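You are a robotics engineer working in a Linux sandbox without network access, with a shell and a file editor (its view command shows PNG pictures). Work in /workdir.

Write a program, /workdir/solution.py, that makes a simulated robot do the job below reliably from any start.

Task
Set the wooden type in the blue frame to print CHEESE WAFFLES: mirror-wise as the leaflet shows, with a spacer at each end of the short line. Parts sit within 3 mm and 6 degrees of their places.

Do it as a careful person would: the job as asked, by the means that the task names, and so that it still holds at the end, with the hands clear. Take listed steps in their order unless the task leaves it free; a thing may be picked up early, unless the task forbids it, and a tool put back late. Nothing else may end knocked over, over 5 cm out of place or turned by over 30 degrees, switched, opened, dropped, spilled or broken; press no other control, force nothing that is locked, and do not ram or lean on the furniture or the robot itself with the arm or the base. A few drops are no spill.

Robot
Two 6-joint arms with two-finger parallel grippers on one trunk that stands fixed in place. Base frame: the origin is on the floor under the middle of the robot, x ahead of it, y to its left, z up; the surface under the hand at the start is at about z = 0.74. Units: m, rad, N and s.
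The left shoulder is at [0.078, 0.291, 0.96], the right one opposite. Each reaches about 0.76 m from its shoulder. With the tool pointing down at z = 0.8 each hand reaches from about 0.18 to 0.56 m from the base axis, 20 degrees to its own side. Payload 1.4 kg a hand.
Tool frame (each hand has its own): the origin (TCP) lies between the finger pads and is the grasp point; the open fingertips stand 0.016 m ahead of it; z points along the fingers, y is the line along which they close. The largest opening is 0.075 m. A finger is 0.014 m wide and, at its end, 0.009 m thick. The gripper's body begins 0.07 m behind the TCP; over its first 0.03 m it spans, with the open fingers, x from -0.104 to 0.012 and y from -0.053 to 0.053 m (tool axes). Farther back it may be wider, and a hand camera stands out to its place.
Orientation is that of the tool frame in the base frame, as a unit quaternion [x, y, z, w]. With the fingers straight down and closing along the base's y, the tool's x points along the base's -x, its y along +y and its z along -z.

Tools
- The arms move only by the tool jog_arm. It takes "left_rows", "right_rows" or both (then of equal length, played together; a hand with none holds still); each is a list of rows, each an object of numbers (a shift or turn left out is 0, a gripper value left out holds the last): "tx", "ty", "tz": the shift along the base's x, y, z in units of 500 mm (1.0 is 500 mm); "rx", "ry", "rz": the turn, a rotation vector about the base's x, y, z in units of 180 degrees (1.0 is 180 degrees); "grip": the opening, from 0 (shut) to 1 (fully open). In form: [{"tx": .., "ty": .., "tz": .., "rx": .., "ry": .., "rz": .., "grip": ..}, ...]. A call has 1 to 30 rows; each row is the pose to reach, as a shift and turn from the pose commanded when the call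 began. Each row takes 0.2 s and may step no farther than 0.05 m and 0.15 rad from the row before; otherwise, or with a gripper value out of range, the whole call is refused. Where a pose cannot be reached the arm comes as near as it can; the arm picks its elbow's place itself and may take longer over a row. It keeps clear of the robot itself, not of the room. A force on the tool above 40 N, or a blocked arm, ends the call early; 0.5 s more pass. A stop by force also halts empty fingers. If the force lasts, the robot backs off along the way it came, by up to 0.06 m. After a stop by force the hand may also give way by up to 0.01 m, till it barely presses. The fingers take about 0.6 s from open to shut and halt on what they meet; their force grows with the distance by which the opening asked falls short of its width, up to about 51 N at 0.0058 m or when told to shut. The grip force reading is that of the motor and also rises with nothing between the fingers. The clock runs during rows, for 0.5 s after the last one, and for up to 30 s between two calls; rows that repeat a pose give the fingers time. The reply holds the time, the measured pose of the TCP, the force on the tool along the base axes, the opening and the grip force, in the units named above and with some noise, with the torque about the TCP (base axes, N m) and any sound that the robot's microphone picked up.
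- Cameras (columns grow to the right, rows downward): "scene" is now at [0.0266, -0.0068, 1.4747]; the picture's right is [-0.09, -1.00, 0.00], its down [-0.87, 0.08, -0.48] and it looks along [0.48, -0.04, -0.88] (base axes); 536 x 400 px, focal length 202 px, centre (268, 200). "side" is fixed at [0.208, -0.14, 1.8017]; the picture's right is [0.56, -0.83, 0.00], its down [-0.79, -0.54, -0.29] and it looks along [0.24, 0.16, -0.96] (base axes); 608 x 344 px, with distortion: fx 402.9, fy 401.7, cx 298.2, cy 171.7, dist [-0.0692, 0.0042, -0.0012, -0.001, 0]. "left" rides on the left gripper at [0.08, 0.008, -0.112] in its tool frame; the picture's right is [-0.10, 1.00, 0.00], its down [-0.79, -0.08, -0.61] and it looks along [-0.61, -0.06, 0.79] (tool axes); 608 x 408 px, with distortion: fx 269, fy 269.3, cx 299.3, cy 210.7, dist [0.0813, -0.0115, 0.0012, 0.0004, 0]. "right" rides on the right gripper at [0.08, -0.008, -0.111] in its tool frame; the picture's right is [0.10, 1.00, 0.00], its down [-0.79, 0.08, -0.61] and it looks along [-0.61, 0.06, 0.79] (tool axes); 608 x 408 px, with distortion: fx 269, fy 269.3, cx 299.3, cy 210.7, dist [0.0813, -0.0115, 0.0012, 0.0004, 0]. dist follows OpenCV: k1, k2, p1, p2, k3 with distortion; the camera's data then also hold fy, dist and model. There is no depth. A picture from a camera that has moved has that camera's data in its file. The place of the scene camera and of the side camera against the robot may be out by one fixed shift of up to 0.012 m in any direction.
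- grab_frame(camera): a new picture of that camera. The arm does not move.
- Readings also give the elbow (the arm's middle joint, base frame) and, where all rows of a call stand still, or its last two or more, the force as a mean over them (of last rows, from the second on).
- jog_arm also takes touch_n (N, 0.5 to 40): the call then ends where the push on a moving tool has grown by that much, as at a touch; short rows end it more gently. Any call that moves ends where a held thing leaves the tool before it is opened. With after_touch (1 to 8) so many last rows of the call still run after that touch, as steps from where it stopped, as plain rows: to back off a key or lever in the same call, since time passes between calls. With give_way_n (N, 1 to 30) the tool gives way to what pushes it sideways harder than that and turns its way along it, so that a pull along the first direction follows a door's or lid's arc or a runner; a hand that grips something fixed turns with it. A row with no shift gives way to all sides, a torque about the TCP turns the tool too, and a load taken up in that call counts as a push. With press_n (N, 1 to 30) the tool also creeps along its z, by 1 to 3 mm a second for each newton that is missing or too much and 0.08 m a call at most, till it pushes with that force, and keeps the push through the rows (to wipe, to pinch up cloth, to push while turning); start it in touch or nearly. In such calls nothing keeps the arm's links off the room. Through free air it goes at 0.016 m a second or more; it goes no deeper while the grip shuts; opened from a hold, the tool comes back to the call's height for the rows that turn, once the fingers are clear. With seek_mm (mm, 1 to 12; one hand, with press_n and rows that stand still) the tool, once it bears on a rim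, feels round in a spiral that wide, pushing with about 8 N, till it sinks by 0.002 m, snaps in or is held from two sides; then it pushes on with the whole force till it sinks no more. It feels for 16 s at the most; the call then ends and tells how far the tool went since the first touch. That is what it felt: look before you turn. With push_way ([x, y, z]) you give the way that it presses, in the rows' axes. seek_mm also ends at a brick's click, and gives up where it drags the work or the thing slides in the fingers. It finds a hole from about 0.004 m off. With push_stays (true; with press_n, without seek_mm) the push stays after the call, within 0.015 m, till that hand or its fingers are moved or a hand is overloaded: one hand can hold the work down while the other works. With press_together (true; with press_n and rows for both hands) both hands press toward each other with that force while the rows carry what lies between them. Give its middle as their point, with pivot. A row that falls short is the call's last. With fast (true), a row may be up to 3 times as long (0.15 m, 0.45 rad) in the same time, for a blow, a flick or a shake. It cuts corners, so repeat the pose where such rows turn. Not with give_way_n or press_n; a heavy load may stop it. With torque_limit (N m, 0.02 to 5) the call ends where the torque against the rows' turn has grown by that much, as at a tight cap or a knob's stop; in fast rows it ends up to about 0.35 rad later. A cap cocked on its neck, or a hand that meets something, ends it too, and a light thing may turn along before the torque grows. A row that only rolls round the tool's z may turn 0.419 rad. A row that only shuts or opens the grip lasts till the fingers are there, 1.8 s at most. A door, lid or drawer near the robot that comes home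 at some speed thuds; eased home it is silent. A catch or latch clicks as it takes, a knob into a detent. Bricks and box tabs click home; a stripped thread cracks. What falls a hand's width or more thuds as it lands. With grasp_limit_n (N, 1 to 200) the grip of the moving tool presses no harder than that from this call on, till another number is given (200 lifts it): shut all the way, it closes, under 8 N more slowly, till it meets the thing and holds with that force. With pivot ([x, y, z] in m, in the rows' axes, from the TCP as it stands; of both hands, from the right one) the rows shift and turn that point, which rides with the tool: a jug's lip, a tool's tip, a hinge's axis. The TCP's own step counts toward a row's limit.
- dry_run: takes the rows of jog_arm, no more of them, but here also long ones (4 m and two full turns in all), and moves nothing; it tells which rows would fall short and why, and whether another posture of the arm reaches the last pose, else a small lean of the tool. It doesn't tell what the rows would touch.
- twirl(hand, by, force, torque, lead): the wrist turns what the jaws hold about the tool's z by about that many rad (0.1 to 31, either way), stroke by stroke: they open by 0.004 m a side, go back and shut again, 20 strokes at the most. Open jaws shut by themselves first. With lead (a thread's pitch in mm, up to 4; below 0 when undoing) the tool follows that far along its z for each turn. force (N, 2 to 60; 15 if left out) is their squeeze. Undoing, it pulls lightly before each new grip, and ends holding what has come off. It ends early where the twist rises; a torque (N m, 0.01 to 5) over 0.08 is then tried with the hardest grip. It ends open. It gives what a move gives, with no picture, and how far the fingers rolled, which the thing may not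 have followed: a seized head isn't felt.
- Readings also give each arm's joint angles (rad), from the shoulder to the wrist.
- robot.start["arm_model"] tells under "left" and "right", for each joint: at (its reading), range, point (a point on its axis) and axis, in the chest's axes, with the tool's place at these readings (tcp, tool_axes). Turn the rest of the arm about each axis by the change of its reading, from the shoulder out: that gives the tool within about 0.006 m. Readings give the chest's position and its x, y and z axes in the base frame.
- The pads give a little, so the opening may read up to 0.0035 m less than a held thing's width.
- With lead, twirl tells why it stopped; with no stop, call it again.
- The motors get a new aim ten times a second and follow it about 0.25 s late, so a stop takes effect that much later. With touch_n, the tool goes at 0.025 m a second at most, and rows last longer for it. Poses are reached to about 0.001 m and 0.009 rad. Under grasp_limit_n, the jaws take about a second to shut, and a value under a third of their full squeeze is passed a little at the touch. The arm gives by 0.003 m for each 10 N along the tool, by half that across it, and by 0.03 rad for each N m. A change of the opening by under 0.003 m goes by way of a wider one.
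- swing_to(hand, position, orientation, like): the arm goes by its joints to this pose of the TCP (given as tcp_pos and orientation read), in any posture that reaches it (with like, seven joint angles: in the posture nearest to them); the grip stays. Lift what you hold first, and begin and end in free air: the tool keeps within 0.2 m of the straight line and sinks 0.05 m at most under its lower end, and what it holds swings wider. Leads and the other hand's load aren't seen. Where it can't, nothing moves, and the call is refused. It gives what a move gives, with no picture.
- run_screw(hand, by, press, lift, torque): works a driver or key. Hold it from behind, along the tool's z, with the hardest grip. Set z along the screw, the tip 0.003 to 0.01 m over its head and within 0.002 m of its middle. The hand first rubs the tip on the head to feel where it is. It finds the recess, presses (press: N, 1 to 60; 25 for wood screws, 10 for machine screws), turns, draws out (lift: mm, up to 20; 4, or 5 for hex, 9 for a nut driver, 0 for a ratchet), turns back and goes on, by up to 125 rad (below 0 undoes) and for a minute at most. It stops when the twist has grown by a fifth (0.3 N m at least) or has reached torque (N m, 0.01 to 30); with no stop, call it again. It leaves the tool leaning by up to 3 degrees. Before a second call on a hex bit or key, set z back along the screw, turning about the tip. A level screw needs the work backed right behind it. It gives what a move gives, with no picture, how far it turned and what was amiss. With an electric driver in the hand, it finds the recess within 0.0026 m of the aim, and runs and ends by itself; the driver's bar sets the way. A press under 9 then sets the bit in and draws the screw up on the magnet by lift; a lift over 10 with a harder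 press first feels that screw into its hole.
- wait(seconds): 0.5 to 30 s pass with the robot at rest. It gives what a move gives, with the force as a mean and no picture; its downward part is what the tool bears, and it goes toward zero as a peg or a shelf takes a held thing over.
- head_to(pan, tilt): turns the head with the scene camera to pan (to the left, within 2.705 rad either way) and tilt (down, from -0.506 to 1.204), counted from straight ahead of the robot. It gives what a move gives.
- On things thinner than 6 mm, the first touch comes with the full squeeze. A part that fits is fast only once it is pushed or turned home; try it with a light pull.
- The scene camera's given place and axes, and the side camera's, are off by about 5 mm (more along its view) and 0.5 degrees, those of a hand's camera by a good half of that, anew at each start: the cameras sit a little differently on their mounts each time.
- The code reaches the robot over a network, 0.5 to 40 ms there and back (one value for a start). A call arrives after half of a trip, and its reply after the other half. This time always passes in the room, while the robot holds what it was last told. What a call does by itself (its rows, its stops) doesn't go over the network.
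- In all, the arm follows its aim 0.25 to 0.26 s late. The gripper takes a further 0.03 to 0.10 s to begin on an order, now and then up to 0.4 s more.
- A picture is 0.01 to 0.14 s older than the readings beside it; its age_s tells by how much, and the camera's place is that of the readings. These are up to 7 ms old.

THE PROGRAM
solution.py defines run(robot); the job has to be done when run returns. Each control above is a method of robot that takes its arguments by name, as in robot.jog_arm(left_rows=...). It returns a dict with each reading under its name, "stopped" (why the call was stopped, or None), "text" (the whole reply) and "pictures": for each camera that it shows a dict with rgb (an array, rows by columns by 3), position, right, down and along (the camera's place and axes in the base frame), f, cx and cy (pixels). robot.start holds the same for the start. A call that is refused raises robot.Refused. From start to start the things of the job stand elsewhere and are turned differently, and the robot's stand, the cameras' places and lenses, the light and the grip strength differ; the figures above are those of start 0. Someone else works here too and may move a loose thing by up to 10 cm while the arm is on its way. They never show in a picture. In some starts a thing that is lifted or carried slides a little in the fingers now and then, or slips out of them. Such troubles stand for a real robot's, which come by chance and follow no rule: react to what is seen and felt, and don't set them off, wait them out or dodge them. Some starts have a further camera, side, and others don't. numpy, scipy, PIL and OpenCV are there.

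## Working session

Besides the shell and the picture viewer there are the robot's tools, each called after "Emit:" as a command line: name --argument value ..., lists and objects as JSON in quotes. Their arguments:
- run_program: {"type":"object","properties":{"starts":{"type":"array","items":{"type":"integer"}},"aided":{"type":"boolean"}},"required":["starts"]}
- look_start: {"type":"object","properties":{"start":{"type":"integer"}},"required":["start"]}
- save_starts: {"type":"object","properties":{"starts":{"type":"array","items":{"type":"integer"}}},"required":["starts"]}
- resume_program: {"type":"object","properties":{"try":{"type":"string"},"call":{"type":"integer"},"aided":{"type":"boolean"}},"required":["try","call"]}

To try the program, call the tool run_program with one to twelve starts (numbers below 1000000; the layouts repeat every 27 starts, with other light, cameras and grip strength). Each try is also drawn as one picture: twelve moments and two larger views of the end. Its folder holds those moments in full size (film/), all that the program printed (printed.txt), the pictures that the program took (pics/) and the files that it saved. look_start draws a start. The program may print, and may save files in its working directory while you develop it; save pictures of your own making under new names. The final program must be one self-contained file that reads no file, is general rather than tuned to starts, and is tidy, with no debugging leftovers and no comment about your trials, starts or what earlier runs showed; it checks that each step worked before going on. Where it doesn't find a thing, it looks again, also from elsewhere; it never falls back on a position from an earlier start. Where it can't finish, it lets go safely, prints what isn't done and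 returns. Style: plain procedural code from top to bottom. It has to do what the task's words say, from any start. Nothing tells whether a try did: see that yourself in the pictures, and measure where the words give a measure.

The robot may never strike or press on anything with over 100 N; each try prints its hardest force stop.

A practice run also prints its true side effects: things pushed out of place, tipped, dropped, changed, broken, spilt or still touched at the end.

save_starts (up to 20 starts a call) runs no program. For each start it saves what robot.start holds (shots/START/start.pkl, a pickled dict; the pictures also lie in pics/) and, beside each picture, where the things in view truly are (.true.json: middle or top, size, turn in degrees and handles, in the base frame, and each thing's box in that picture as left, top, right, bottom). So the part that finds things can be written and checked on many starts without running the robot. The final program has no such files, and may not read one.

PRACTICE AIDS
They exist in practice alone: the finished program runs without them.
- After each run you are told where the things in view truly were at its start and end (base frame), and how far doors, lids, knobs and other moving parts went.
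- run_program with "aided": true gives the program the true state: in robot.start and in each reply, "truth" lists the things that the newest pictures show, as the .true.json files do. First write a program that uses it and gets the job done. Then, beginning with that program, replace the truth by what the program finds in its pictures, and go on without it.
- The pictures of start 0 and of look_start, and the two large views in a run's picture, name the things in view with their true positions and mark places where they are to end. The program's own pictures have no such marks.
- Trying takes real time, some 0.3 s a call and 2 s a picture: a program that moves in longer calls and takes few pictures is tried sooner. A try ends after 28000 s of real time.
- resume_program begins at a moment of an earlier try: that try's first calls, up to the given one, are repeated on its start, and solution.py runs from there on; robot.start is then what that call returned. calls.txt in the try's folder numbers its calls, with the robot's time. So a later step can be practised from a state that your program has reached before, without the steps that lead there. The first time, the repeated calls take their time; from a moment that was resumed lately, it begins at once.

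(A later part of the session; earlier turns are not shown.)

Emit:
run_program --starts '[648,649,650,651,652,653,654,655,664,666,669,673]'

```text
start 648: the program ran to its end; ended at 913 s after 527 calls; force stops 0; side effects: none; picture: runs/032_start648/film.png
truly, at the start (base frame, m): type frame middle [0.381, -0.034, 0.751], turned 95.0 degrees; letter c block middle [0.538, -0.233, 0.752], turned 70.0 degrees; letter h block middle [0.544, -0.376, 0.752], turned -35.0 degrees; letter e block middle [0.28, 0.204, 0.752], turned 179.0 degrees; letter e block middle [0.375, -0.265, 0.757], turned 109.0 degrees; letter s block middle [0.487, -0.134, 0.752], turned -71.0 degrees; letter e block middle [0.577, 0.172, 0.752], turned -176.0 degrees; letter w block middle [0.281, 0.0, 0.752], turned 74.0 degrees; letter a block middle [0.507, 0.03, 0.752], turned -62.0 degrees; letter f block middle [0.327, -0.249, 0.757], turned -84.0 degrees; letter f block middle [0.322, 0.31, 0.752], turned 3.0 degrees; letter l block middle [0.543, -0.168, 0.752], turned -62.0 degrees; letter e block middle [0.598, 0.232, 0.752], turned 172.0 degrees; letter s block middle [0.499, -0.026, 0.752], turned -162.0 degrees; metal spacer middle [0.288, -0.082, 0.75], turned -156.0 degrees; metal spacer middle [0.319, 0.147, 0.755], turned -3.0 degrees
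truly, at the end (base frame, m): type frame middle [0.381, -0.034, 0.751], turned 95.0 degrees; letter c block middle [0.413, -0.087, 0.764], turned -85.0 degrees; letter h block middle [0.411, -0.065, 0.764], turned 95.0 degrees; letter e block middle [0.35, 0.006, 0.764], turned -85.0 degrees; letter e block middle [0.409, -0.043, 0.764], turned -85.0 degrees; letter s block middle [0.405, 0.001, 0.764], turned 95.0 degrees; letter e block middle [0.407, -0.021, 0.764], turned -85.0 degrees; letter w block middle [0.36, -0.103, 0.764], turned -85.0 degrees; letter a block middle [0.358, -0.081, 0.764], turned -85.0 degrees; letter f block middle [0.356, -0.059, 0.764], turned -85.0 degrees; letter f block middle [0.354, -0.037, 0.764], turned -85.0 degrees; letter l block middle [0.352, -0.015, 0.764], turned -85.0 degrees; letter e block middle [0.403, 0.022, 0.764], turned -85.0 degrees; letter s block middle [0.348, 0.028, 0.764], turned -85.0 degrees; metal spacer middle [0.401, 0.039, 0.762], turned -85.0 degrees; metal spacer middle [0.414, -0.104, 0.762], turned -85.0 degrees
Both lines are set.

start 649: the program ran to its end; ended at 1016 s after 577 calls; force stops 0; side effects: none; picture: runs/032_start649/film.png
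truly, at the start (base frame, m): type frame middle [0.438, -0.107, 0.751], turned -91.0 degrees; letter c block middle [0.601, -0.115, 0.752], turned 33.0 degrees; letter h block middle [0.557, -0.497, 0.752], turned -24.0 degrees; letter e block middle [0.327, 0.054, 0.752], turned 80.0 degrees; letter e block middle [0.473, -0.488, 0.752], turned 37.0 degrees; letter s block middle [0.445, -0.326, 0.757], turned -4.0 degrees; letter e block middle [0.547, 0.013, 0.752], turned -101.0 degrees; letter w block middle [0.607, 0.215, 0.752], turned -145.0 degrees; letter a block middle [0.468, 0.318, 0.752], turned 179.0 degrees; letter f block middle [0.345, -0.468, 0.752], turned 57.0 degrees; letter f block middle [0.597, 0.108, 0.752], turned 8.0 degrees; letter l block middle [0.649, -0.31, 0.752], turned -35.0 degrees; letter e block middle [0.547, -0.197, 0.752], turned 41.0 degrees; letter s block middle [0.623, -0.171, 0.752], turned 158.0 degrees; metal spacer middle [0.342, -0.194, 0.75], turned -153.0 degrees; metal spacer middle [0.417, 0.081, 0.755], turned 174.0 degrees
truly, at the end (base frame, m): type frame middle [0.438, -0.107, 0.751], turned -91.0 degrees; letter c block middle [0.464, -0.164, 0.764], turned -91.0 degrees; letter h block middle [0.464, -0.142, 0.764], turned 89.0 degrees; letter e block middle [0.465, -0.054, 0.764], turned -91.0 degrees; letter e block middle [0.465, -0.12, 0.764], turned -91.0 degrees; letter s block middle [0.465, -0.076, 0.764], turned 89.0 degrees; letter e block middle [0.412, -0.064, 0.764], turned -91.0 degrees; letter w block middle [0.41, -0.174, 0.764], turned -91.0 degrees; letter a block middle [0.41, -0.152, 0.764], turned -91.0 degrees; letter f block middle [0.411, -0.13, 0.764], turned -91.0 degrees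; letter f block middle [0.411, -0.108, 0.764], turned -91.0 degrees; letter l block middle [0.411, -0.086, 0.764], turned -91.0 degrees; letter e block middle [0.465, -0.098, 0.764], turned -91.0 degrees; letter s block middle [0.412, -0.042, 0.764], turned 89.0 degrees; metal spacer middle [0.464, -0.18, 0.762], turned 89.0 degrees; metal spacer middle [0.466, -0.037, 0.762], turned 89.0 degrees
Both lines are set.

start 650: the program ran to its end; ended at 1009 s after 589 calls; force stops 0; side effects: none; picture: runs/032_start650/film.png
truly, at the start (base frame, m): type frame middle [0.329, -0.045, 0.751], turned -92.0 degrees; letter c block middle [0.317, -0.439, 0.752], turned -30.0 degrees; letter h block middle [0.441, -0.046, 0.752], turned -69.0 degrees; letter e block middle [0.279, 0.361, 0.752], turned -118.0 degrees; letter e block middle [0.427, -0.313, 0.757], turned 128.0 degrees; letter s block middle [0.226, -0.19, 0.752], turned -37.0 degrees; letter e block middle [0.491, 0.228, 0.752], turned 173.0 degrees; letter w block middle [0.319, 0.169, 0.757], turned -35.0 degrees; letter a block middle [0.484, 0.056, 0.752], turned -154.0 degrees; letter f block middle [0.254, -0.459, 0.752], turned -21.0 degrees; letter f block middle [0.221, -0.039, 0.752], turned 123.0 degrees; letter l block middle [0.434, -0.135, 0.752], turned -127.0 degrees; letter e block middle [0.49, 0.142, 0.752], turned 29.0 degrees; letter s block middle [0.219, -0.257, 0.752], turned -43.0 degrees; metal spacer middle [0.244, -0.137, 0.75], turned 15.0 degrees; metal spacer middle [0.339, 0.332, 0.75], turned -89.0 degrees
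truly, at the end (base frame, m): type frame middle [0.329, -0.045, 0.751], turned -92.0 degrees; letter c block middle [0.355, -0.102, 0.764], turned -92.0 degrees; letter h block middle [0.355, -0.08, 0.764], turned 88.0 degrees; letter e block middle [0.304, -0.001, 0.764], turned -92.0 degrees; letter e block middle [0.356, -0.058, 0.764], turned -92.0 degrees; letter s block middle [0.305, 0.021, 0.764], turned -92.0 degrees; letter e block middle [0.358, 0.008, 0.764], turned -92.0 degrees; letter w block middle [0.3, -0.111, 0.764], turned -92.0 degrees; letter a block middle [0.301, -0.089, 0.764], turned -92.0 degrees; letter f block middle [0.302, -0.067, 0.764], turned -92.0 degrees; letter f block middle [0.303, -0.045, 0.764], turned -92.0 degrees; letter l block middle [0.303, -0.023, 0.764], turned -92.0 degrees; letter e block middle [0.357, -0.036, 0.764], turned -92.0 degrees; letter s block middle [0.358, -0.014, 0.764], turned -92.0 degrees; metal spacer middle [0.359, 0.025, 0.762], turned 88.0 degrees; metal spacer middle [0.354, -0.118, 0.762], turned 88.0 degrees
Both lines are set.

start 651: the program ran to its end; ended at 975 s after 563 calls; force stops 0; side effects: none; picture: runs/032_start651/film.png
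truly, at the start (base frame, m): type frame middle [0.45, -0.114, 0.751], turned -89.0 degrees; letter c block middle [0.348, -0.49, 0.752], turned -102.0 degrees; letter h block middle [0.438, -0.319, 0.757], turned 70.0 degrees; letter e block middle [0.324, -0.006, 0.752], turned -119.0 degrees; letter e block middle [0.606, -0.338, 0.752], turned -23.0 degrees; letter s block middle [0.354, -0.162, 0.752], turned 98.0 degrees; letter e block middle [0.601, 0.031, 0.752], turned -125.0 degrees; letter w block middle [0.612, 0.092, 0.752], turned 67.0 degrees; letter a block middle [0.476, 0.303, 0.752], turned 138.0 degrees; letter f block middle [0.582, -0.112, 0.752], turned 12.0 degrees; letter f block middle [0.42, 0.084, 0.757], turned -21.0 degrees; letter l block middle [0.59, -0.169, 0.752], turned 106.0 degrees; letter e block middle [0.318, 0.145, 0.752], turned 175.0 degrees; letter s block middle [0.321, -0.236, 0.752], turned 171.0 degrees; metal spacer middle [0.342, -0.09, 0.75], turned -112.0 degrees; metal spacer middle [0.564, 0.122, 0.75], turned 175.0 degrees
truly, at the end (base frame, m): type frame middle [0.45, -0.114, 0.751], turned -89.0 degrees; letter c block middle [0.477, -0.169, 0.764], turned -89.0 degrees; letter h block middle [0.477, -0.147, 0.764], turned 91.0 degrees; letter e block middle [0.477, -0.125, 0.764], turned -89.0 degrees; letter e block middle [0.477, -0.103, 0.764], turned -89.0 degrees; letter s block middle [0.422, -0.049, 0.764], turned -89.0 degrees; letter e block middle [0.423, -0.071, 0.764], turned -89.0 degrees; letter w block middle [0.424, -0.181, 0.764], turned -89.0 degrees; letter a block middle [0.423, -0.159, 0.764], turned -89.0 degrees; letter f block middle [0.423, -0.115, 0.764], turned -89.0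 degrees; letter f block middle [0.423, -0.137, 0.764], turned -89.0 degrees; letter l block middle [0.422, -0.093, 0.764], turned -89.0 degrees; letter e block middle [0.476, -0.059, 0.764], turned -90.0 degrees; letter s block middle [0.476, -0.081, 0.764], turned -89.0 degrees; metal spacer middle [0.477, -0.186, 0.762], turned 91.0 degrees; metal spacer middle [0.476, -0.043, 0.762], turned 90.0 degrees
Both lines are set.

start 652: the program ran to its end; ended at 924 s after 519 calls; force stops 0; side effects: none; picture: runs/032_start652/film.png
truly, at the start (base frame, m): type frame middle [0.425, -0.01, 0.751], turned 12.0 degrees; letter c block middle [0.383, -0.353, 0.752], turned 87.0 degrees; letter h block middle [0.533, -0.121, 0.752], turned 90.0 degrees; letter e block middle [0.516, 0.357, 0.752], turned 19.0 degrees; letter e block middle [0.378, -0.203, 0.757], turned 98.0 degrees; letter s block middle [0.387, -0.256, 0.757], turned 42.0 degrees; letter e block middle [0.515, 0.102, 0.752], turned -60.0 degrees; letter w block middle [0.349, 0.214, 0.757], turned 165.0 degrees; letter a block middle [0.406, 0.225, 0.757], turned 86.0 degrees; letter f block middle [0.62, -0.31, 0.752], turned 164.0 degrees; letter f block middle [0.319, 0.378, 0.752], turned -179.0 degrees; letter l block middle [0.342, -0.427, 0.752], turned 142.0 degrees; letter e block middle [0.464, 0.099, 0.752], turned 53.0 degrees; letter s block middle [0.463, -0.23, 0.757], turned 22.0 degrees; metal spacer middle [0.283, -0.01, 0.75], turned -169.0 degrees; metal spacer middle [0.666, 0.327, 0.75], turned -95.0 degrees
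truly, at the end (base frame, m): type frame middle [0.425, -0.01, 0.751], turned 12.0 degrees; letter c block middle [0.376, -0.048, 0.764], turned -168.0 degrees; letter h block middle [0.397, -0.044, 0.764], turned -168.0 degrees; letter e block middle [0.483, -0.025, 0.764], turned -168.0 degrees; letter e block middle [0.419, -0.039, 0.764], turned -168.0 degrees; letter s block middle [0.484, 0.03, 0.764], turned 12.0 degrees; letter e block middle [0.461, 0.025, 0.764], turned -168.0 degrees; letter w block middle [0.354, 0.002, 0.764], turned -168.0 degrees; letter a block middle [0.375, 0.007, 0.764], turned -168.0 degrees; letter f block middle [0.418, 0.016, 0.764], turned -168.0 degrees; letter f block middle [0.397, 0.011, 0.764], turned -168.0 degrees; letter l block middle [0.44, 0.02, 0.764], turned -168.0 degrees; letter e block middle [0.44, -0.034, 0.764], turned -168.0 degrees; letter s block middle [0.462, -0.03, 0.764], turned 12.0 degrees; metal spacer middle [0.359, -0.051, 0.762], turned 12.0 degrees; metal spacer middle [0.5, -0.022, 0.762], turned -170.0 degrees
Both lines are set.

start 653: the program ran to its end; ended at 2257 s after 1125 calls; force stops 0; side effects: none; picture: runs/032_start653/film.png
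truly, at the start (base frame, m): type frame middle [0.317, 0.001, 0.751], turned -55.0 degrees; letter c block middle [0.497, -0.07, 0.752], turned 66.0 degrees; letter h block middle [0.505, -0.156, 0.752], turned 1.0 degrees; letter e block middle [0.494, 0.088, 0.752], turned -8.0 degrees; letter e block middle [0.217, -0.256, 0.752], turned -97.0 degrees; letter s block middle [0.314, -0.261, 0.757], turned -168.0 degrees; letter e block middle [0.469, 0.029, 0.752], turned -174.0 degrees; letter w block middle [0.212, 0.205, 0.752], turned 10.0 degrees; letter a block middle [0.477, 0.216, 0.752], turned 85.0 degrees; letter f block middle [0.401, -0.262, 0.757], turned -142.0 degrees; letter f block middle [0.356, 0.389, 0.752], turned -66.0 degrees; letter l block middle [0.353, -0.175, 0.757], turned -68.0 degrees; letter e block middle [0.248, 0.364, 0.752], turned 157.0 degrees; letter s block middle [0.523, -0.289, 0.752], turned -152.0 degrees; metal spacer middle [0.279, -0.19, 0.755], turned 35.0 degrees; metal spacer middle [0.512, 0.361, 0.75], turned 129.0 degrees
truly, at the end (base frame, m): type frame middle [0.317, 0.001, 0.751], turned -55.0 degrees; letter c block middle [0.371, -0.03, 0.764], turned -55.0 degrees; letter h block middle [0.359, -0.012, 0.764], turned -55.0 degrees; letter e block middle [0.346, 0.007, 0.764], turned -55.0 degrees; letter e block middle [0.217, -0.256, 0.752], turned -97.0 degrees; letter s block middle [0.321, 0.042, 0.764], turned -55.0 degrees; letter e block middle [0.333, 0.024, 0.764], turned -55.0 degrees; letter w block middle [0.303, 0.216, 0.756], turned -120.0 degrees; letter a block middle [0.477, 0.216, 0.752], turned 85.0 degrees; letter f block middle [0.401, -0.262, 0.757], turned -142.0 degrees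; letter f block middle [0.356, 0.389, 0.752], turned -66.0 degrees; letter l block middle [0.353, -0.175, 0.757], turned -68.0 degrees; letter e block middle [0.309, 0.061, 0.764], turned -55.0 degrees; letter s block middle [0.523, -0.289, 0.752], turned -152.0 degrees; metal spacer middle [0.454, 0.034, 0.745], turned -150.0 degrees; metal spacer middle [0.381, -0.043, 0.762], turned 125.0 degrees
Not set, or not seen to sit right: spacer (place 8 of CHEESE), W (place 1 of WAFFLES), A (place 2 of WAFFLES), F (place 3 of WAFFLES), F (place 4 of WAFFLES), L (place 5 of WAFFLES), E (place 6 of WAFFLES), S (place 7 of WAFFLES)

start 654: the program ran to its end; ended at 862 s after 510 calls; force stops 0; side effects: none; picture: runs/032_start654/film.png
truly, at the start (base frame, m): type frame middle [0.373, 0.027, 0.751], turned -126.0 degrees; letter c block middle [0.386, -0.24, 0.757], turned -159.0 degrees; letter h block middle [0.549, -0.27, 0.752], turned 69.0 degrees; letter e block middle [0.267, 0.2, 0.752], turned -154.0 degrees; letter e block middle [0.455, -0.335, 0.752], turned -84.0 degrees; letter s block middle [0.401, -0.144, 0.757], turned -161.0 degrees; letter e block middle [0.268, 0.352, 0.752], turned -119.0 degrees; letter w block middle [0.538, 0.174, 0.752], turned -35.0 degrees; letter a block middle [0.524, -0.01, 0.752], turned 108.0 degrees; letter f block middle [0.439, -0.203, 0.757], turned -22.0 degrees; letter f block middle [0.522, 0.092, 0.752], turned -109.0 degrees; letter l block middle [0.534, -0.116, 0.752], turned 116.0 degrees; letter e block middle [0.322, 0.439, 0.752], turned -36.0 degrees; letter s block middle [0.539, -0.063, 0.752], turned -121.0 degrees; metal spacer middle [0.33, -0.19, 0.755], turned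 100.0 degrees; metal spacer middle [0.566, 0.307, 0.75], turned 129.0 degrees
truly, at the end (base frame, m): type frame middle [0.373, 0.027, 0.751], turned -126.0 degrees; letter c block middle [0.362, -0.034, 0.764], turned -126.0 degrees; letter h block middle [0.375, -0.016, 0.764], turned 54.0 degrees; letter e block middle [0.376, 0.078, 0.764], turned -126.0 degrees; letter e block middle [0.388, 0.002, 0.764], turned -126.0 degrees; letter s block middle [0.413, 0.038, 0.764], turned -126.0 degrees; letter e block middle [0.426, 0.056, 0.764], turned -126.0 degrees; letter w block middle [0.312, -0.012, 0.764], turned -126.0 degrees; letter a block middle [0.325, 0.006, 0.764], turned -126.0 degrees; letter f block middle [0.35, 0.042, 0.764], turned -126.0 degrees; letter f block middle [0.338, 0.024, 0.764], turned -126.0 degrees; letter l block middle [0.363, 0.06, 0.764], turned -126.0 degrees; letter e block middle [0.401, 0.02, 0.764], turned -126.0 degrees; letter s block middle [0.389, 0.096, 0.764], turned -125.0 degrees; metal spacer middle [0.436, 0.069, 0.762], turned 54.0 degrees; metal spacer middle [0.353, -0.048, 0.762], turned 54.0 degrees
Both lines are set.

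start 655: the program ran to its end; ended at 945 s after 545 calls; force stops 0; side effects: none; picture: runs/032_start655/film.png
truly, at the start (base frame, m): type frame middle [0.384, -0.079, 0.751], turned -90.0 degrees; letter c block middle [0.373, -0.301, 0.757], turned -173.0 degrees; letter h block middle [0.492, -0.15, 0.752], turned 165.0 degrees; letter e block middle [0.543, -0.012, 0.752], turned 98.0 degrees; letter e block middle [0.317, -0.474, 0.752], turned 119.0 degrees; letter s block middle [0.529, -0.284, 0.752], turned 68.0 degrees; letter e block middle [0.332, 0.329, 0.752], turned 106.0 degrees; letter w block middle [0.414, 0.268, 0.752], turned -106.0 degrees; letter a block middle [0.539, 0.044, 0.752], turned 93.0 degrees; letter f block middle [0.491, -0.087, 0.752], turned -152.0 degrees; letter f block middle [0.278, 0.093, 0.752], turned -92.0 degrees; letter l block middle [0.597, -0.305, 0.752], turned -72.0 degrees; letter e block middle [0.543, 0.175, 0.752], turned 119.0 degrees; letter s block middle [0.415, -0.494, 0.752], turned -42.0 degrees; metal spacer middle [0.292, -0.166, 0.75], turned 158.0 degrees; metal spacer middle [0.537, 0.242, 0.75], turned -140.0 degrees
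truly, at the end (base frame, m): type frame middle [0.384, -0.079, 0.751], turned -90.0 degrees; letter c block middle [0.411, -0.135, 0.764], turned -90.0 degrees; letter h block middle [0.411, -0.113, 0.764], turned -90.0 degrees; letter e block middle [0.357, -0.036, 0.764], turned -90.0 degrees; letter e block middle [0.411, -0.091, 0.764], turned -91.0 degrees; letter s block middle [0.357, -0.014, 0.764], turned 90.0 degrees; letter e block middle [0.411, -0.069, 0.764], turned -91.0 degrees; letter w block middle [0.357, -0.146, 0.764], turned -90.0 degrees; letter a block middle [0.357, -0.124, 0.764], turned -90.0 degrees; letter f block middle [0.357, -0.102, 0.764], turned -90.0 degrees; letter f block middle [0.357, -0.08, 0.764], turned -90.0 degrees; letter l block middle [0.357, -0.058, 0.764], turned -90.0 degrees; letter e block middle [0.411, -0.025, 0.764], turned -91.0 degrees; letter s block middle [0.411, -0.047, 0.764], turned 89.0 degrees; metal spacer middle [0.411, -0.152, 0.762], turned 90.0 degrees; metal spacer middle [0.411, -0.008, 0.762], turned 90.0 degrees
Both lines are set.

start 664: the program ran to its end; ended at 934 s after 555 calls; force stops 0; side effects: none; picture: runs/032_start664/film.png
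truly, at the start (base frame, m): type frame middle [0.322, -0.088, 0.751], turned 30.0 degrees; letter c block middle [0.288, -0.224, 0.752], turned 93.0 degrees; letter h block middle [0.367, -0.285, 0.757], turned -7.0 degrees; letter e block middle [0.311, 0.139, 0.757], turned -130.0 degrees; letter e block middle [0.223, -0.405, 0.752], turned -44.0 degrees; letter s block middle [0.492, -0.214, 0.752], turned 172.0 degrees; letter e block middle [0.331, 0.303, 0.752], turned -45.0 degrees; letter w block middle [0.533, 0.204, 0.752], turned -115.0 degrees; letter a block middle [0.464, -0.042, 0.752], turned 95.0 degrees; letter f block middle [0.413, -0.475, 0.752], turned 154.0 degrees; letter f block middle [0.509, 0.067, 0.752], turned 176.0 degrees; letter l block middle [0.298, -0.496, 0.752], turned -98.0 degrees; letter e block middle [0.486, -0.138, 0.752], turned 14.0 degrees; letter s block middle [0.321, -0.384, 0.757], turned 112.0 degrees; metal spacer middle [0.224, -0.309, 0.75], turned -73.0 degrees; metal spacer middle [0.508, 0.138, 0.75], turned 125.0 degrees
truly, at the end (base frame, m): type frame middle [0.322, -0.088, 0.751], turned 30.0 degrees; letter c block middle [0.287, -0.14, 0.764], turned -150.0 degrees; letter h block middle [0.306, -0.129, 0.764], turned 30.0 degrees; letter e block middle [0.344, -0.106, 0.764], turned -150.0 degrees; letter e block middle [0.345, -0.043, 0.764], turned -150.0 degrees; letter s block middle [0.364, -0.032, 0.764], turned -150.0 degrees; letter e block middle [0.325, -0.118, 0.764], turned -150.0 degrees; letter w block middle [0.251, -0.099, 0.764], turned -150.0 degrees; letter a block middle [0.269, -0.087, 0.764], turned -150.0 degrees; letter f block middle [0.288, -0.076, 0.764], turned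 -150.0 degrees; letter f block middle [0.307, -0.065, 0.764], turned -150.0 degrees; letter l block middle [0.326, -0.054, 0.764], turned -150.0 degrees; letter e block middle [0.382, -0.084, 0.764], turned -150.0 degrees; letter s block middle [0.363, -0.095, 0.764], turned -150.0 degrees; metal spacer middle [0.397, -0.076, 0.762], turned 30.0 degrees; metal spacer middle [0.273, -0.148, 0.762], turned -150.0 degrees
Both lines are set.

start 666: the program ran to its end; ended at 940 s after 552 calls; force stops 0; side effects: none; picture: runs/032_start666/film.png
truly, at the start (base frame, m): type frame middle [0.338, 0.05, 0.751], turned -90.0 degrees; letter c block middle [0.437, 0.014, 0.752], turned 161.0 degrees; letter h block middle [0.273, -0.349, 0.752], turned -28.0 degrees; letter e block middle [0.504, 0.137, 0.752], turned 60.0 degrees; letter e block middle [0.442, 0.123, 0.752], turned 162.0 degrees; letter s block middle [0.496, -0.083, 0.752], turned -154.0 degrees; letter e block middle [0.343, 0.23, 0.757], turned -23.0 degrees; letter w block middle [0.533, 0.216, 0.752], turned -76.0 degrees; letter a block middle [0.245, 0.099, 0.752], turned -94.0 degrees; letter f block middle [0.238, -0.002, 0.752], turned 178.0 degrees; letter f block middle [0.38, 0.28, 0.757], turned 136.0 degrees; letter l block middle [0.492, -0.146, 0.752], turned -104.0 degrees; letter e block middle [0.308, 0.174, 0.752], turned 70.0 degrees; letter s block middle [0.355, -0.357, 0.752], turned 16.0 degrees; metal spacer middle [0.215, -0.124, 0.75], turned 64.0 degrees; metal spacer middle [0.367, 0.422, 0.75], turned -175.0 degrees
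truly, at the end (base frame, m): type frame middle [0.338, 0.05, 0.751], turned -90.0 degrees; letter c block middle [0.365, -0.006, 0.764], turned -90.0 degrees; letter h block middle [0.365, 0.016, 0.764], turned 90.0 degrees; letter e block middle [0.365, 0.038, 0.764], turned -90.0 degrees; letter e block middle [0.311, 0.093, 0.764], turned -90.0 degrees; letter s block middle [0.311, 0.115, 0.764], turned -90.0 degrees; letter e block middle [0.365, 0.06, 0.764], turned -90.0 degrees; letter w block middle [0.311, -0.017, 0.764], turned -90.0 degrees; letter a block middle [0.311, 0.005, 0.764], turned -90.0 degrees; letter f block middle [0.311, 0.049, 0.764], turned -90.0 degrees; letter f block middle [0.311, 0.027, 0.764], turned -90.0 degrees; letter l block middle [0.311, 0.071, 0.764], turned -90.0 degrees; letter e block middle [0.365, 0.104, 0.764], turned -90.0 degrees; letter s block middle [0.365, 0.082, 0.764], turned 90.0 degrees; metal spacer middle [0.365, 0.121, 0.762], turned -88.0 degrees; metal spacer middle [0.365, -0.023, 0.762], turned 90.0 degrees
Both lines are set.

start 669: the program ran to its end; ended at 935 s after 553 calls; force stops 0; side effects: none; picture: runs/032_start669/film.png
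truly, at the start (base frame, m): type frame middle [0.399, -0.106, 0.751], turned -91.0 degrees; letter c block middle [0.494, 0.005, 0.752], turned 0.0 degrees; letter h block middle [0.574, -0.327, 0.752], turned 157.0 degrees; letter e block middle [0.524, -0.147, 0.752], turned -10.0 degrees; letter e block middle [0.276, -0.088, 0.752], turned -147.0 degrees; letter s block middle [0.523, -0.34, 0.752], turned 177.0 degrees; letter e block middle [0.302, 0.015, 0.752], turned -120.0 degrees; letter w block middle [0.297, 0.295, 0.752], turned -119.0 degrees; letter a block middle [0.33, 0.1, 0.757], turned -1.0 degrees; letter f block middle [0.31, -0.491, 0.752], turned 21.0 degrees; letter f block middle [0.286, 0.242, 0.752], turned -52.0 degrees; letter l block middle [0.442, -0.481, 0.752], turned 73.0 degrees; letter e block middle [0.561, 0.066, 0.752], turned 81.0 degrees; letter s block middle [0.54, -0.217, 0.752], turned 149.0 degrees; metal spacer middle [0.29, -0.132, 0.75], turned -64.0 degrees; metal spacer middle [0.487, 0.284, 0.75], turned -135.0 degrees
truly, at the end (base frame, m): type frame middle [0.399, -0.106, 0.751], turned -91.0 degrees; letter c block middle [0.425, -0.163, 0.764], turned -91.0 degrees; letter h block middle [0.425, -0.141, 0.764], turned -91.0 degrees; letter e block middle [0.427, -0.053, 0.764], turned -90.0 degrees; letter e block middle [0.426, -0.097, 0.764], turned -90.0 degrees; letter s block middle [0.373, -0.041, 0.764], turned -91.0 degrees; letter e block middle [0.426, -0.119, 0.764], turned -90.0 degrees; letter w block middle [0.371, -0.173, 0.764], turned -91.0 degrees; letter a block middle [0.371, -0.151, 0.764], turned -91.0 degrees; letter f block middle [0.372, -0.107, 0.764], turned -91.0 degrees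; letter f block middle [0.372, -0.129, 0.764], turned -91.0 degrees; letter l block middle [0.372, -0.085, 0.764], turned -91.0 degrees; letter e block middle [0.373, -0.063, 0.764], turned -91.0 degrees; letter s block middle [0.426, -0.075, 0.764], turned -90.0 degrees; metal spacer middle [0.425, -0.179, 0.762], turned 89.0 degrees; metal spacer middle [0.427, -0.036, 0.762], turned 90.0 degrees
Both lines are set.

start 673: the program ran to its end; ended at 1080 s after 631 calls; force stops 0; side effects: none; picture: runs/032_start673/film.png
truly, at the start (base frame, m): type frame middle [0.338, -0.15, 0.751], turned -90.0 degrees; letter c block middle [0.59, -0.366, 0.752], turned -114.0 degrees; letter h block middle [0.219, -0.227, 0.752], turned 169.0 degrees; letter e block middle [0.519, 0.15, 0.752], turned -179.0 degrees; letter e block middle [0.36, -0.383, 0.757], turned -145.0 degrees; letter s block middle [0.274, -0.273, 0.752], turned -75.0 degrees; letter e block middle [0.524, 0.094, 0.752], turned 113.0 degrees; letter w block middle [0.305, 0.259, 0.752], turned 46.0 degrees; letter a block middle [0.454, -0.091, 0.752], turned -31.0 degrees; letter f block middle [0.577, -0.418, 0.752], turned 166.0 degrees; letter f block middle [0.444, -0.234, 0.752], turned -135.0 degrees; letter l block middle [0.22, -0.082, 0.752], turned -155.0 degrees; letter e block middle [0.238, -0.033, 0.752], turned -74.0 degrees; letter s block middle [0.496, -0.261, 0.752], turned -79.0 degrees; metal spacer middle [0.228, -0.273, 0.75], turned -39.0 degrees; metal spacer middle [0.52, 0.044, 0.75], turned 142.0 degrees
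truly, at the end (base frame, m): type frame middle [0.338, -0.15, 0.751], turned -90.0 degrees; letter c block middle [0.365, -0.206, 0.764], turned -90.0 degrees; letter h block middle [0.365, -0.184, 0.764], turned -90.0 degrees; letter e block middle [0.365, -0.14, 0.764], turned -90.0 degrees; letter e block middle [0.365, -0.162, 0.764], turned -90.0 degrees; letter s block middle [0.311, -0.085, 0.764], turned 90.0 degrees; letter e block middle [0.365, -0.096, 0.764], turned -90.0 degrees; letter w block middle [0.311, -0.217, 0.764], turned -90.0 degrees; letter a block middle [0.311, -0.195, 0.764], turned -90.0 degrees; letter f block middle [0.311, -0.151, 0.764], turned -90.0 degrees; letter f block middle [0.311, -0.173, 0.764], turned -90.0 degrees; letter l block middle [0.311, -0.129, 0.764], turned -90.0 degrees; letter e block middle [0.311, -0.107, 0.764], turned -90.0 degrees; letter s block middle [0.365, -0.118, 0.764], turned 90.0 degrees; metal spacer middle [0.365, -0.079, 0.762], turned -91.0 degrees; metal spacer middle [0.365, -0.223, 0.762], turned -90.0 degrees
Both lines are set.
```

```bash
cd /workdir; ls runs/032_start653 runs/032_start653/pics | head -30; wc runs/032_start653/calls.txt; sed -n 1,6p runs/032_start653/calls.txt | cut -c1-300; sed -n 250,262p runs/032_start653/calls.txt | cut -c1-300; cat exp/z21.py; ls exp | tr '\n' ' '
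```

```text
runs/032_start653:
calls.txt
film
film.png
pics
printed.txt
solution.py

runs/032_start653/pics:
000_left.json
000_left.png
000_right.json
000_right.png
000_scene.json
000_scene.png
000_side.json
000_side.png
004_scene.json
004_scene.png
006_left.json
006_left.png
009_left.json
009_left.png
011_left.json
011_left.png
013_left.json
013_left.png
016_left.json
016_left.png
018_left.json
 1125  4500 24375 runs/032_start653/calls.txt
1 1.5 s swing_to
2 3.0 s swing_to
3 4.2 s head_to
4 4.2 s grab_frame
5 8.2 s jog_arm
6 8.2 s grab_frame
250 425.9 s jog_arm
251 427.4 s jog_arm
252 430.3 s jog_arm
253 431.8 s jog_arm
254 433.5 s jog_arm
255 435.2 s jog_arm
256 438.1 s jog_arm
257 438.1 s grab_frame
258 441.3 s swing_to
259 444.4 s jog_arm
260 447.8 s jog_arm
261 447.8 s grab_frame
262 450.1 s jog_arm
from dv import *
D=load(sys.argv[1]); T=[]
for c in map(int,sys.argv[2:]):
    im=rawpic(D,c)['rgb'].copy(); cv2.putText(im,str(c),(4,14),0,.5,(255,255,0)); T.append(im)
sheet(T,2)
__pycache__ a1.py a2.py a3.py a4.py a5.py a6.py a7.py b1.py c1.py c2.py cal.pkl core.py devtail.py dry.pkl dry2.pkl dry3.pkl dv.py ed.py ev.py evs.sh f1.py f2.py final.py fit2_006_start0.pkl fit2_006_start27.pkl fit2_006_start54.pkl fit2_006_start81.pkl fit4.pkl fit_005_start0.pkl fit_005_start26.pkl fit_006_start0.pkl fit_006_start27.pkl fit_006_start54.pkl fit_006_start81.pkl fr.py fr2.py g1.py g2.py g3.py g4.py g5.py geo.py h1.pkl h2.pkl ins.pkl judge.py k1.py k2.py kin.py lint.py m1.py m2.py means.pkl mkreplay.py mp.py o1.txt o2.txt p1.py p2.py p3.py p4.py p5.py p6.py probe6.py rd.py real2.pkl realposes.pkl s1.py s2.py sm.py t1.py t16.py t16b.py t2.py t3.py t4.py t_left.py t_plan.py t_plan2.py t_room.py tr.py truth.pkl v1.py v2.py v3.py v4.py vis.py x1.py x20.py x21.py x22.py x23.py x24.py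 x30.py y1.py z1.py z10.py z11.py z12.py z13.py z14.py z15.py z16.py z17.py z18.py z19.py z2.py z21.py z22.py z23.py z24.py z25.py z26.py z27.py z28.py z29.py z3.py z30.py z31.py z32.py z33.py z34.py z35.py z36.py z37.py z38.py z39.py z4.py z40.py z40_026_023.pkl z40_027.pkl z40a.txt z40b.txt z41.py z42.pkl z42.py z43.py z44.npy z44.py z45.py z5.py z6.py z7.py z8.npy z8.py z9.py 
```

View /workdir/runs/032_start653/film.png

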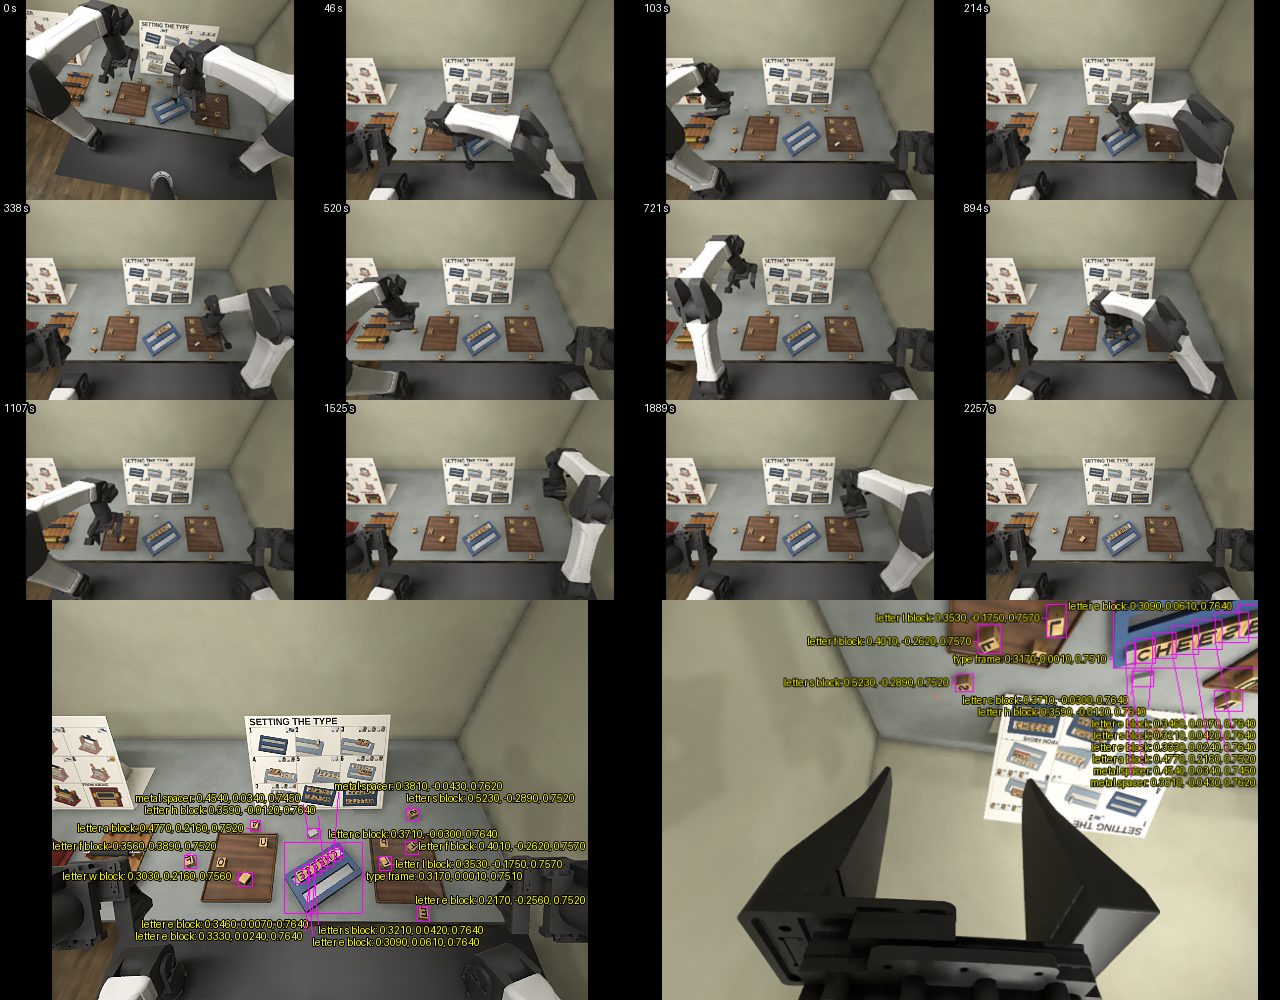

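```bash
cd /workdir && cat > exp/pv.py <<'E'
import sys,glob,cv2,numpy as np
d='/workdir/runs/'+sys.argv[1]; T=[]; cols=int(sys.argv[2])
for c in sys.argv[3:]:
    f=glob.glob(f'{d}/pics/{int(c):03d}_*.png')[0]; im=cv2.resize(cv2.imread(f),(608,408))[:330].copy(); cv2.putText(im,f.split('/')[-1],(4,14),0,.5,(0,255,255)); T.append(im)
while len(T)%cols: T.append(T[0]*0)
im=np.vstack([np.hstack(T[i:i+cols]) for i in range(0,len(T),cols)])
if cols>2: im=cv2.resize(im,None,fx=.8,fy=.8,interpolation=cv2.INTER_AREA)
cv2.imwrite('/workdir/view/a.png',im)
E
awk '$1>=236 && $1<=310 {printf "%s:%s:%s ", $1,$2,substr($4,1,4)}' runs/032_start653/calls.txt; echo; awk '$2>=930 && $2<=1130 {printf "%s:%s:%s ", $1,$2,substr($4,1,4)}' runs/032_start653/calls.txt; cat runs/032_start653/pics/257_*.json | head -c 900
```

```text
236:401.6:jog_ 237:402.7:jog_ 238:404.2:jog_ 239:405.3:jog_ 240:407.0:jog_ 241:409.2:jog_ 242:410.1:jog_ 243:411.9:jog_ 244:414.0:jog_ 245:415.1:jog_ 246:415.1:grab 247:417.9:jog_ 248:420.0:jog_ 249:421.7:jog_ 250:425.9:jog_ 251:427.4:jog_ 252:430.3:jog_ 253:431.8:jog_ 254:433.5:jog_ 255:435.2:jog_ 256:438.1:jog_ 257:438.1:grab 258:441.3:swin 259:444.4:jog_ 260:447.8:jog_ 261:447.8:grab 262:450.1:jog_ 263:450.2:grab 264:452.6:jog_ 265:454.1:jog_ 266:455.3:jog_ 267:456.4:jog_ 268:457.3:jog_ 269:459.4:jog_ 270:460.3:jog_ 271:462.1:jog_ 272:466.2:jog_ 273:466.2:grab 274:468.5:jog_ 275:469.4:jog_ 276:470.4:jog_ 277:472.1:jog_ 278:473.0:swin 279:476.7:jog_ 280:480.5:jog_ 281:480.5:grab 282:483.9:jog_ 283:483.9:grab 284:487.7:jog_ 285:487.7:grab 286:490.6:jog_ 287:490.6:grab 288:494.1:jog_ 289:497.1:jog_ 290:497.1:grab 291:499.0:jog_ 292:499.0:grab 293:503.6:swin 294:507.1:jog_ 295:509.6:jog_ 296:509.7:grab 297:512.9:jog_ 298:512.9:grab 299:516.5:jog_ 300:516.5:grab 301:520.4:jog_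 302:520.4:grab 303:526.0:jog_ 304:526.0:grab 305:529.2:jog_ 306:529.2:grab 307:532.4:jog_ 308:532.4:grab 309:536.4:jog_ 310:536.4:grab 
520:930.0:jog_ 521:930.0:grab 522:933.2:jog_ 523:933.2:grab 524:936.6:jog_ 525:936.6:grab 526:941.2:jog_ 527:944.4:jog_ 528:944.4:grab 529:947.1:swin 530:950.3:jog_ 531:953.7:jog_ 532:953.7:grab 533:955.8:jog_ 534:957.0:jog_ 535:958.5:jog_ 536:959.4:jog_ 537:960.5:jog_ 538:961.4:jog_ 539:963.3:jog_ 540:968.0:jog_ 541:968.1:grab 542:970.4:jog_ 543:971.3:jog_ 544:972.9:jog_ 545:974.7:jog_ 546:975.4:swin 547:978.8:jog_ 548:978.8:grab 549:982.7:jog_ 550:982.7:grab 551:985.2:jog_ 552:985.2:grab 553:988.4:jog_ 554:988.4:grab 555:992.8:jog_ 556:992.8:grab 557:996.4:jog_ 558:996.4:grab 559:1000.1:jog_ 560:1000.1:grab 561:1003.2:jog_ 562:1003.2:grab 563:1007.0:jog_ 564:1007.0:grab 565:1009.8:jog_ 566:1009.8:grab 567:1013.5:jog_ 568:1013.5:grab 569:1017.1:jog_ 570:1017.1:grab 571:1022.0:jog_ 572:1025.4:jog_ 573:1025.4:grab 574:1028.8:jog_ 575:1028.8:grab 576:1032.8:jog_ 577:1032.8:grab 578:1037.0:jog_ 579:1037.0:grab 580:1039.6:jog_ 581:1039.6:grab 582:1043.1:jog_ 583:1043.1:grab 584:1047.0:jog_ 585:1047.0:grab 586:1049.5:jog_ 587:1049.6:grab 588:1052.6:jog_ 589:1052.6:grab 590:1056.8:jog_ 591:1056.8:grab 592:1061.4:jog_ 593:1061.4:grab 594:1064.6:jog_ 595:1064.6:grab 596:1068.1:jog_ 597:1068.1:grab 598:1071.8:jog_ 599:1071.8:grab 600:1074.6:jog_ 601:1074.6:grab 602:1078.9:jog_ 603:1078.9:grab 604:1082.0:jog_ 605:1082.0:grab 606:1085.9:jog_ 607:1085.9:grab 608:1088.6:jog_ 609:1088.6:grab 610:1092.6:jog_ 611:1092.6:grab 612:1096.6:jog_ 613:1100.2:jog_ 614:1100.2:grab 615:1104.2:jog_ 616:1104.2:grab 617:1106.7:jog_ 618:1106.7:grab 619:1109.7:jog_ 620:1109.7:grab 621:1112.8:jog_ 622:1112.8:grab 623:1115.5:jog_ 624:1115.5:grab 625:1118.5:jog_ 626:1118.5:grab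 627:1122.0:jog_ 628:1122.0:grab 629:1126.0:jog_ 630:1126.0:grab {"position": [0.2089, 0.2876, 0.941], "right": [-0.859, 0.5116, -0.0224], "down": [0.4135, 0.7187, 0.559], "along": [0.302, 0.4709, -0.8289], "f": 269.0, "cx": 299.3, "cy": 210.7, "fy": 269.3, "dist": [0.0813, -0.0115, 0.0012, 0.0004, 0], "model": "radial", "age_s": 0.039}
```

```bash
cd /workdir && python3 exp/pv.py 032_start653 3 246 257 261 263 273 281 532 541 548
```

```text
Traceback (most recent call last):
  File "/workdir/exp/pv.py", line 4, in <module>
    f=glob.glob(f'{d}/pics/{int(c):03d}_*.png')[0]; im=cv2.resize(cv2.imread(f),(608,408))[:330].copy(); cv2.putText(im,f.split('/')[-1],(4,14),0,.5,(0,255,255)); T.append(im)
      ~~~~~~~~~~~~~~~~~~~~~~~~~~~~~~~~~~~~~~~~~^^^
IndexError: list index out of range
```

View /workdir/view/a.png

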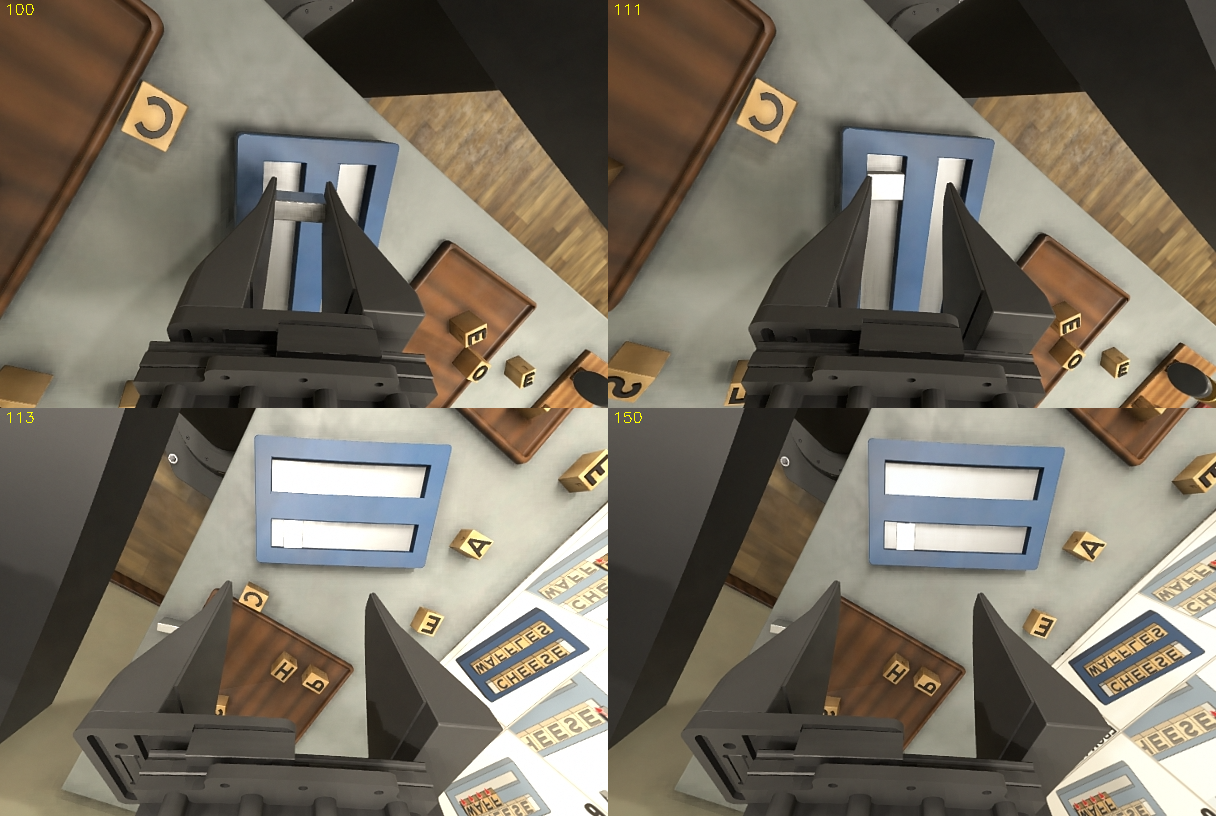

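```bash
cd /workdir && ls runs/032_start653/pics | grep png | tr '\n' ' ' | sed 's/.png//g; s/_right/r/g; s/_left/l/g'
```

```text
000l 000r 000_scene 000_side 004_scene 006l 009l 011l 013l 016l 018l 021l 023l 027r 030r 032r 035r 037r 040r 042r 044r 047r 049r 051r 054r 056r 059r 061r 065l 068l 070l 073l 075l 078l 080l 084l 086l 1000r 1002r 1004r 1006r 1008r 1011l 1013l 1015l 1017l 1019l 1021l 1023l 1025l 1028r 1031r 1033r 1035r 1037r 1039r 1041r 1043r 1045r 1047r 1050l 1052l 1054l 1056l 1058l 105l 1060l 1062l 1064l 1067r 1069r 1071r 1073r 1076r 1078r 1080r 1082r 1084r 1086r 1089l 1091l 1093l 1100l 1102l 1104l 1106l 1110r 1112r 1114r 1116r 1118r 1120r 1123r 1125r 1127r 1129r 1131r 1133r 1135r 1138l 1140l 1142l 1144l 1146l 1148l 1150l 1152l 1155r 1157r 1159r 1161r 1163r 1165r 1167r 1169r 1171r 1174r 1177l 1179l 1181l 1183l 1185l 1187l 1189l 118l 1191l 1194r 123r 133r 146r 150r 160r 172r 177l 187l 199l 204r 215r 227r 230r 240r 252r 257l 265l 273l 284l 296l 301r 303r 314r 322l 324l 326l 328l 332r 334r 338l 340l 342l 345l 347l 349l 351l 353l 355l 357l 359l 362l 365r 367r 369r 371r 373r 375r 377r 380r 382r 384r 386r 388r 390r 392r 394r 396r 399r 401r 403r 405r 408l 410l 412l 414l 416l 419l 421l 423l 427r 429r 431r 433r 437r 439r 441r 444l 446l 448l 450l 452l 454l 456l 459l 461l 463l 465l 467l 470r 472r 474r 476r 478r 481r 483r 485r 487r 491l 493l 495l 497l 500r 502r 505r 507r 509r 511r 513r 515r 517r 519r 521r 523r 526l 528l 531l 533l 535l 537l 539l 541l 544r 546r 548r 550r 552r 555r 557r 559r 561r 563r 566l 568l 570l 572l 574l 576l 578l 582r 586l 595l 602l 604l 606l 608l 610l 613l 615l 617l 619l 621l 623l 625l 628r 630r 632r 634r 636r 638r 640r 643r 645r 647r 649r 651r 653r 655r 657r 659r 661r 663r 665r 667r 670l 672l 675l 677l 679l 681l 683l 685l 687l 690r 692r 694r 696r 698r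 700r 702r 704r 706r 709r 712l 714l 716l 718l 720l 722l 724l 726l 729r 731r 733r 735r 737r 739r 742r 749r 751r 753r 756l 758l 760l 762l 764l 766l 768l 770l 773r 776r 778r 780r 782r 784r 786r 788r 790r 792r 795l 797l 800l 802l 804l 806l 808l 810l 814r 816r 818r 820r 823l 825l 827l 829l 832l 834l 836l 838l 840l 842l 844l 847r 849r 851r 853r 855r 857r 859r 861r 863r 865r 868r 870r 872r 874r 876r 878r 880r 882r 884r 887l 889l 891l 893l 895l 897l 899l 901l 905l 907l 909l 912r 914r 916r 918r 920r 922r 924r 926r 928r 930r 932r 935l 937l 939l 941l 943l 946l 948l 950l 953r 955r 957r 959r 961r 963r 965r 967r 969r 972l 974l 976l 978l 980l 982l 984l 987l 990r 992r 994r 996r 998r 
```

```bash
cd /workdir && cat > exp/pv.py <<'E'
import sys,glob,cv2,os,numpy as np
d='/workdir/runs/'+sys.argv[1]; T=[]; cols=int(sys.argv[2])
grabs=[int(l.split()[0]) for l in open(d+'/calls.txt') if 'grab' in l]
fs=sorted([f for f in glob.glob(d+'/pics/*.png') if '/000_' not in f],key=lambda f:int(os.path.basename(f).split('_')[0])); assert len(fs)==len(grabs),(len(fs),len(grabs))
for c in sys.argv[3:]:
    f=fs[grabs.index(int(c))]; im=cv2.resize(cv2.imread(f),(608,408))[:330].copy(); cv2.putText(im,c+' '+f.split('/')[-1],(4,14),0,.5,(0,255,255)); T.append(im)
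while len(T)%cols: T.append(T[0]*0)
im=np.vstack([np.hstack(T[i:i+cols]) for i in range(0,len(T),cols)])
if cols>2: im=cv2.resize(im,None,fx=.8,fy=.8,interpolation=cv2.INTER_AREA)
cv2.imwrite('/workdir/view/a.png',im)
E
python3 exp/pv.py 032_start653 3 246 257 261 263 273 281 532 541 548
```

```text
(no output)
```

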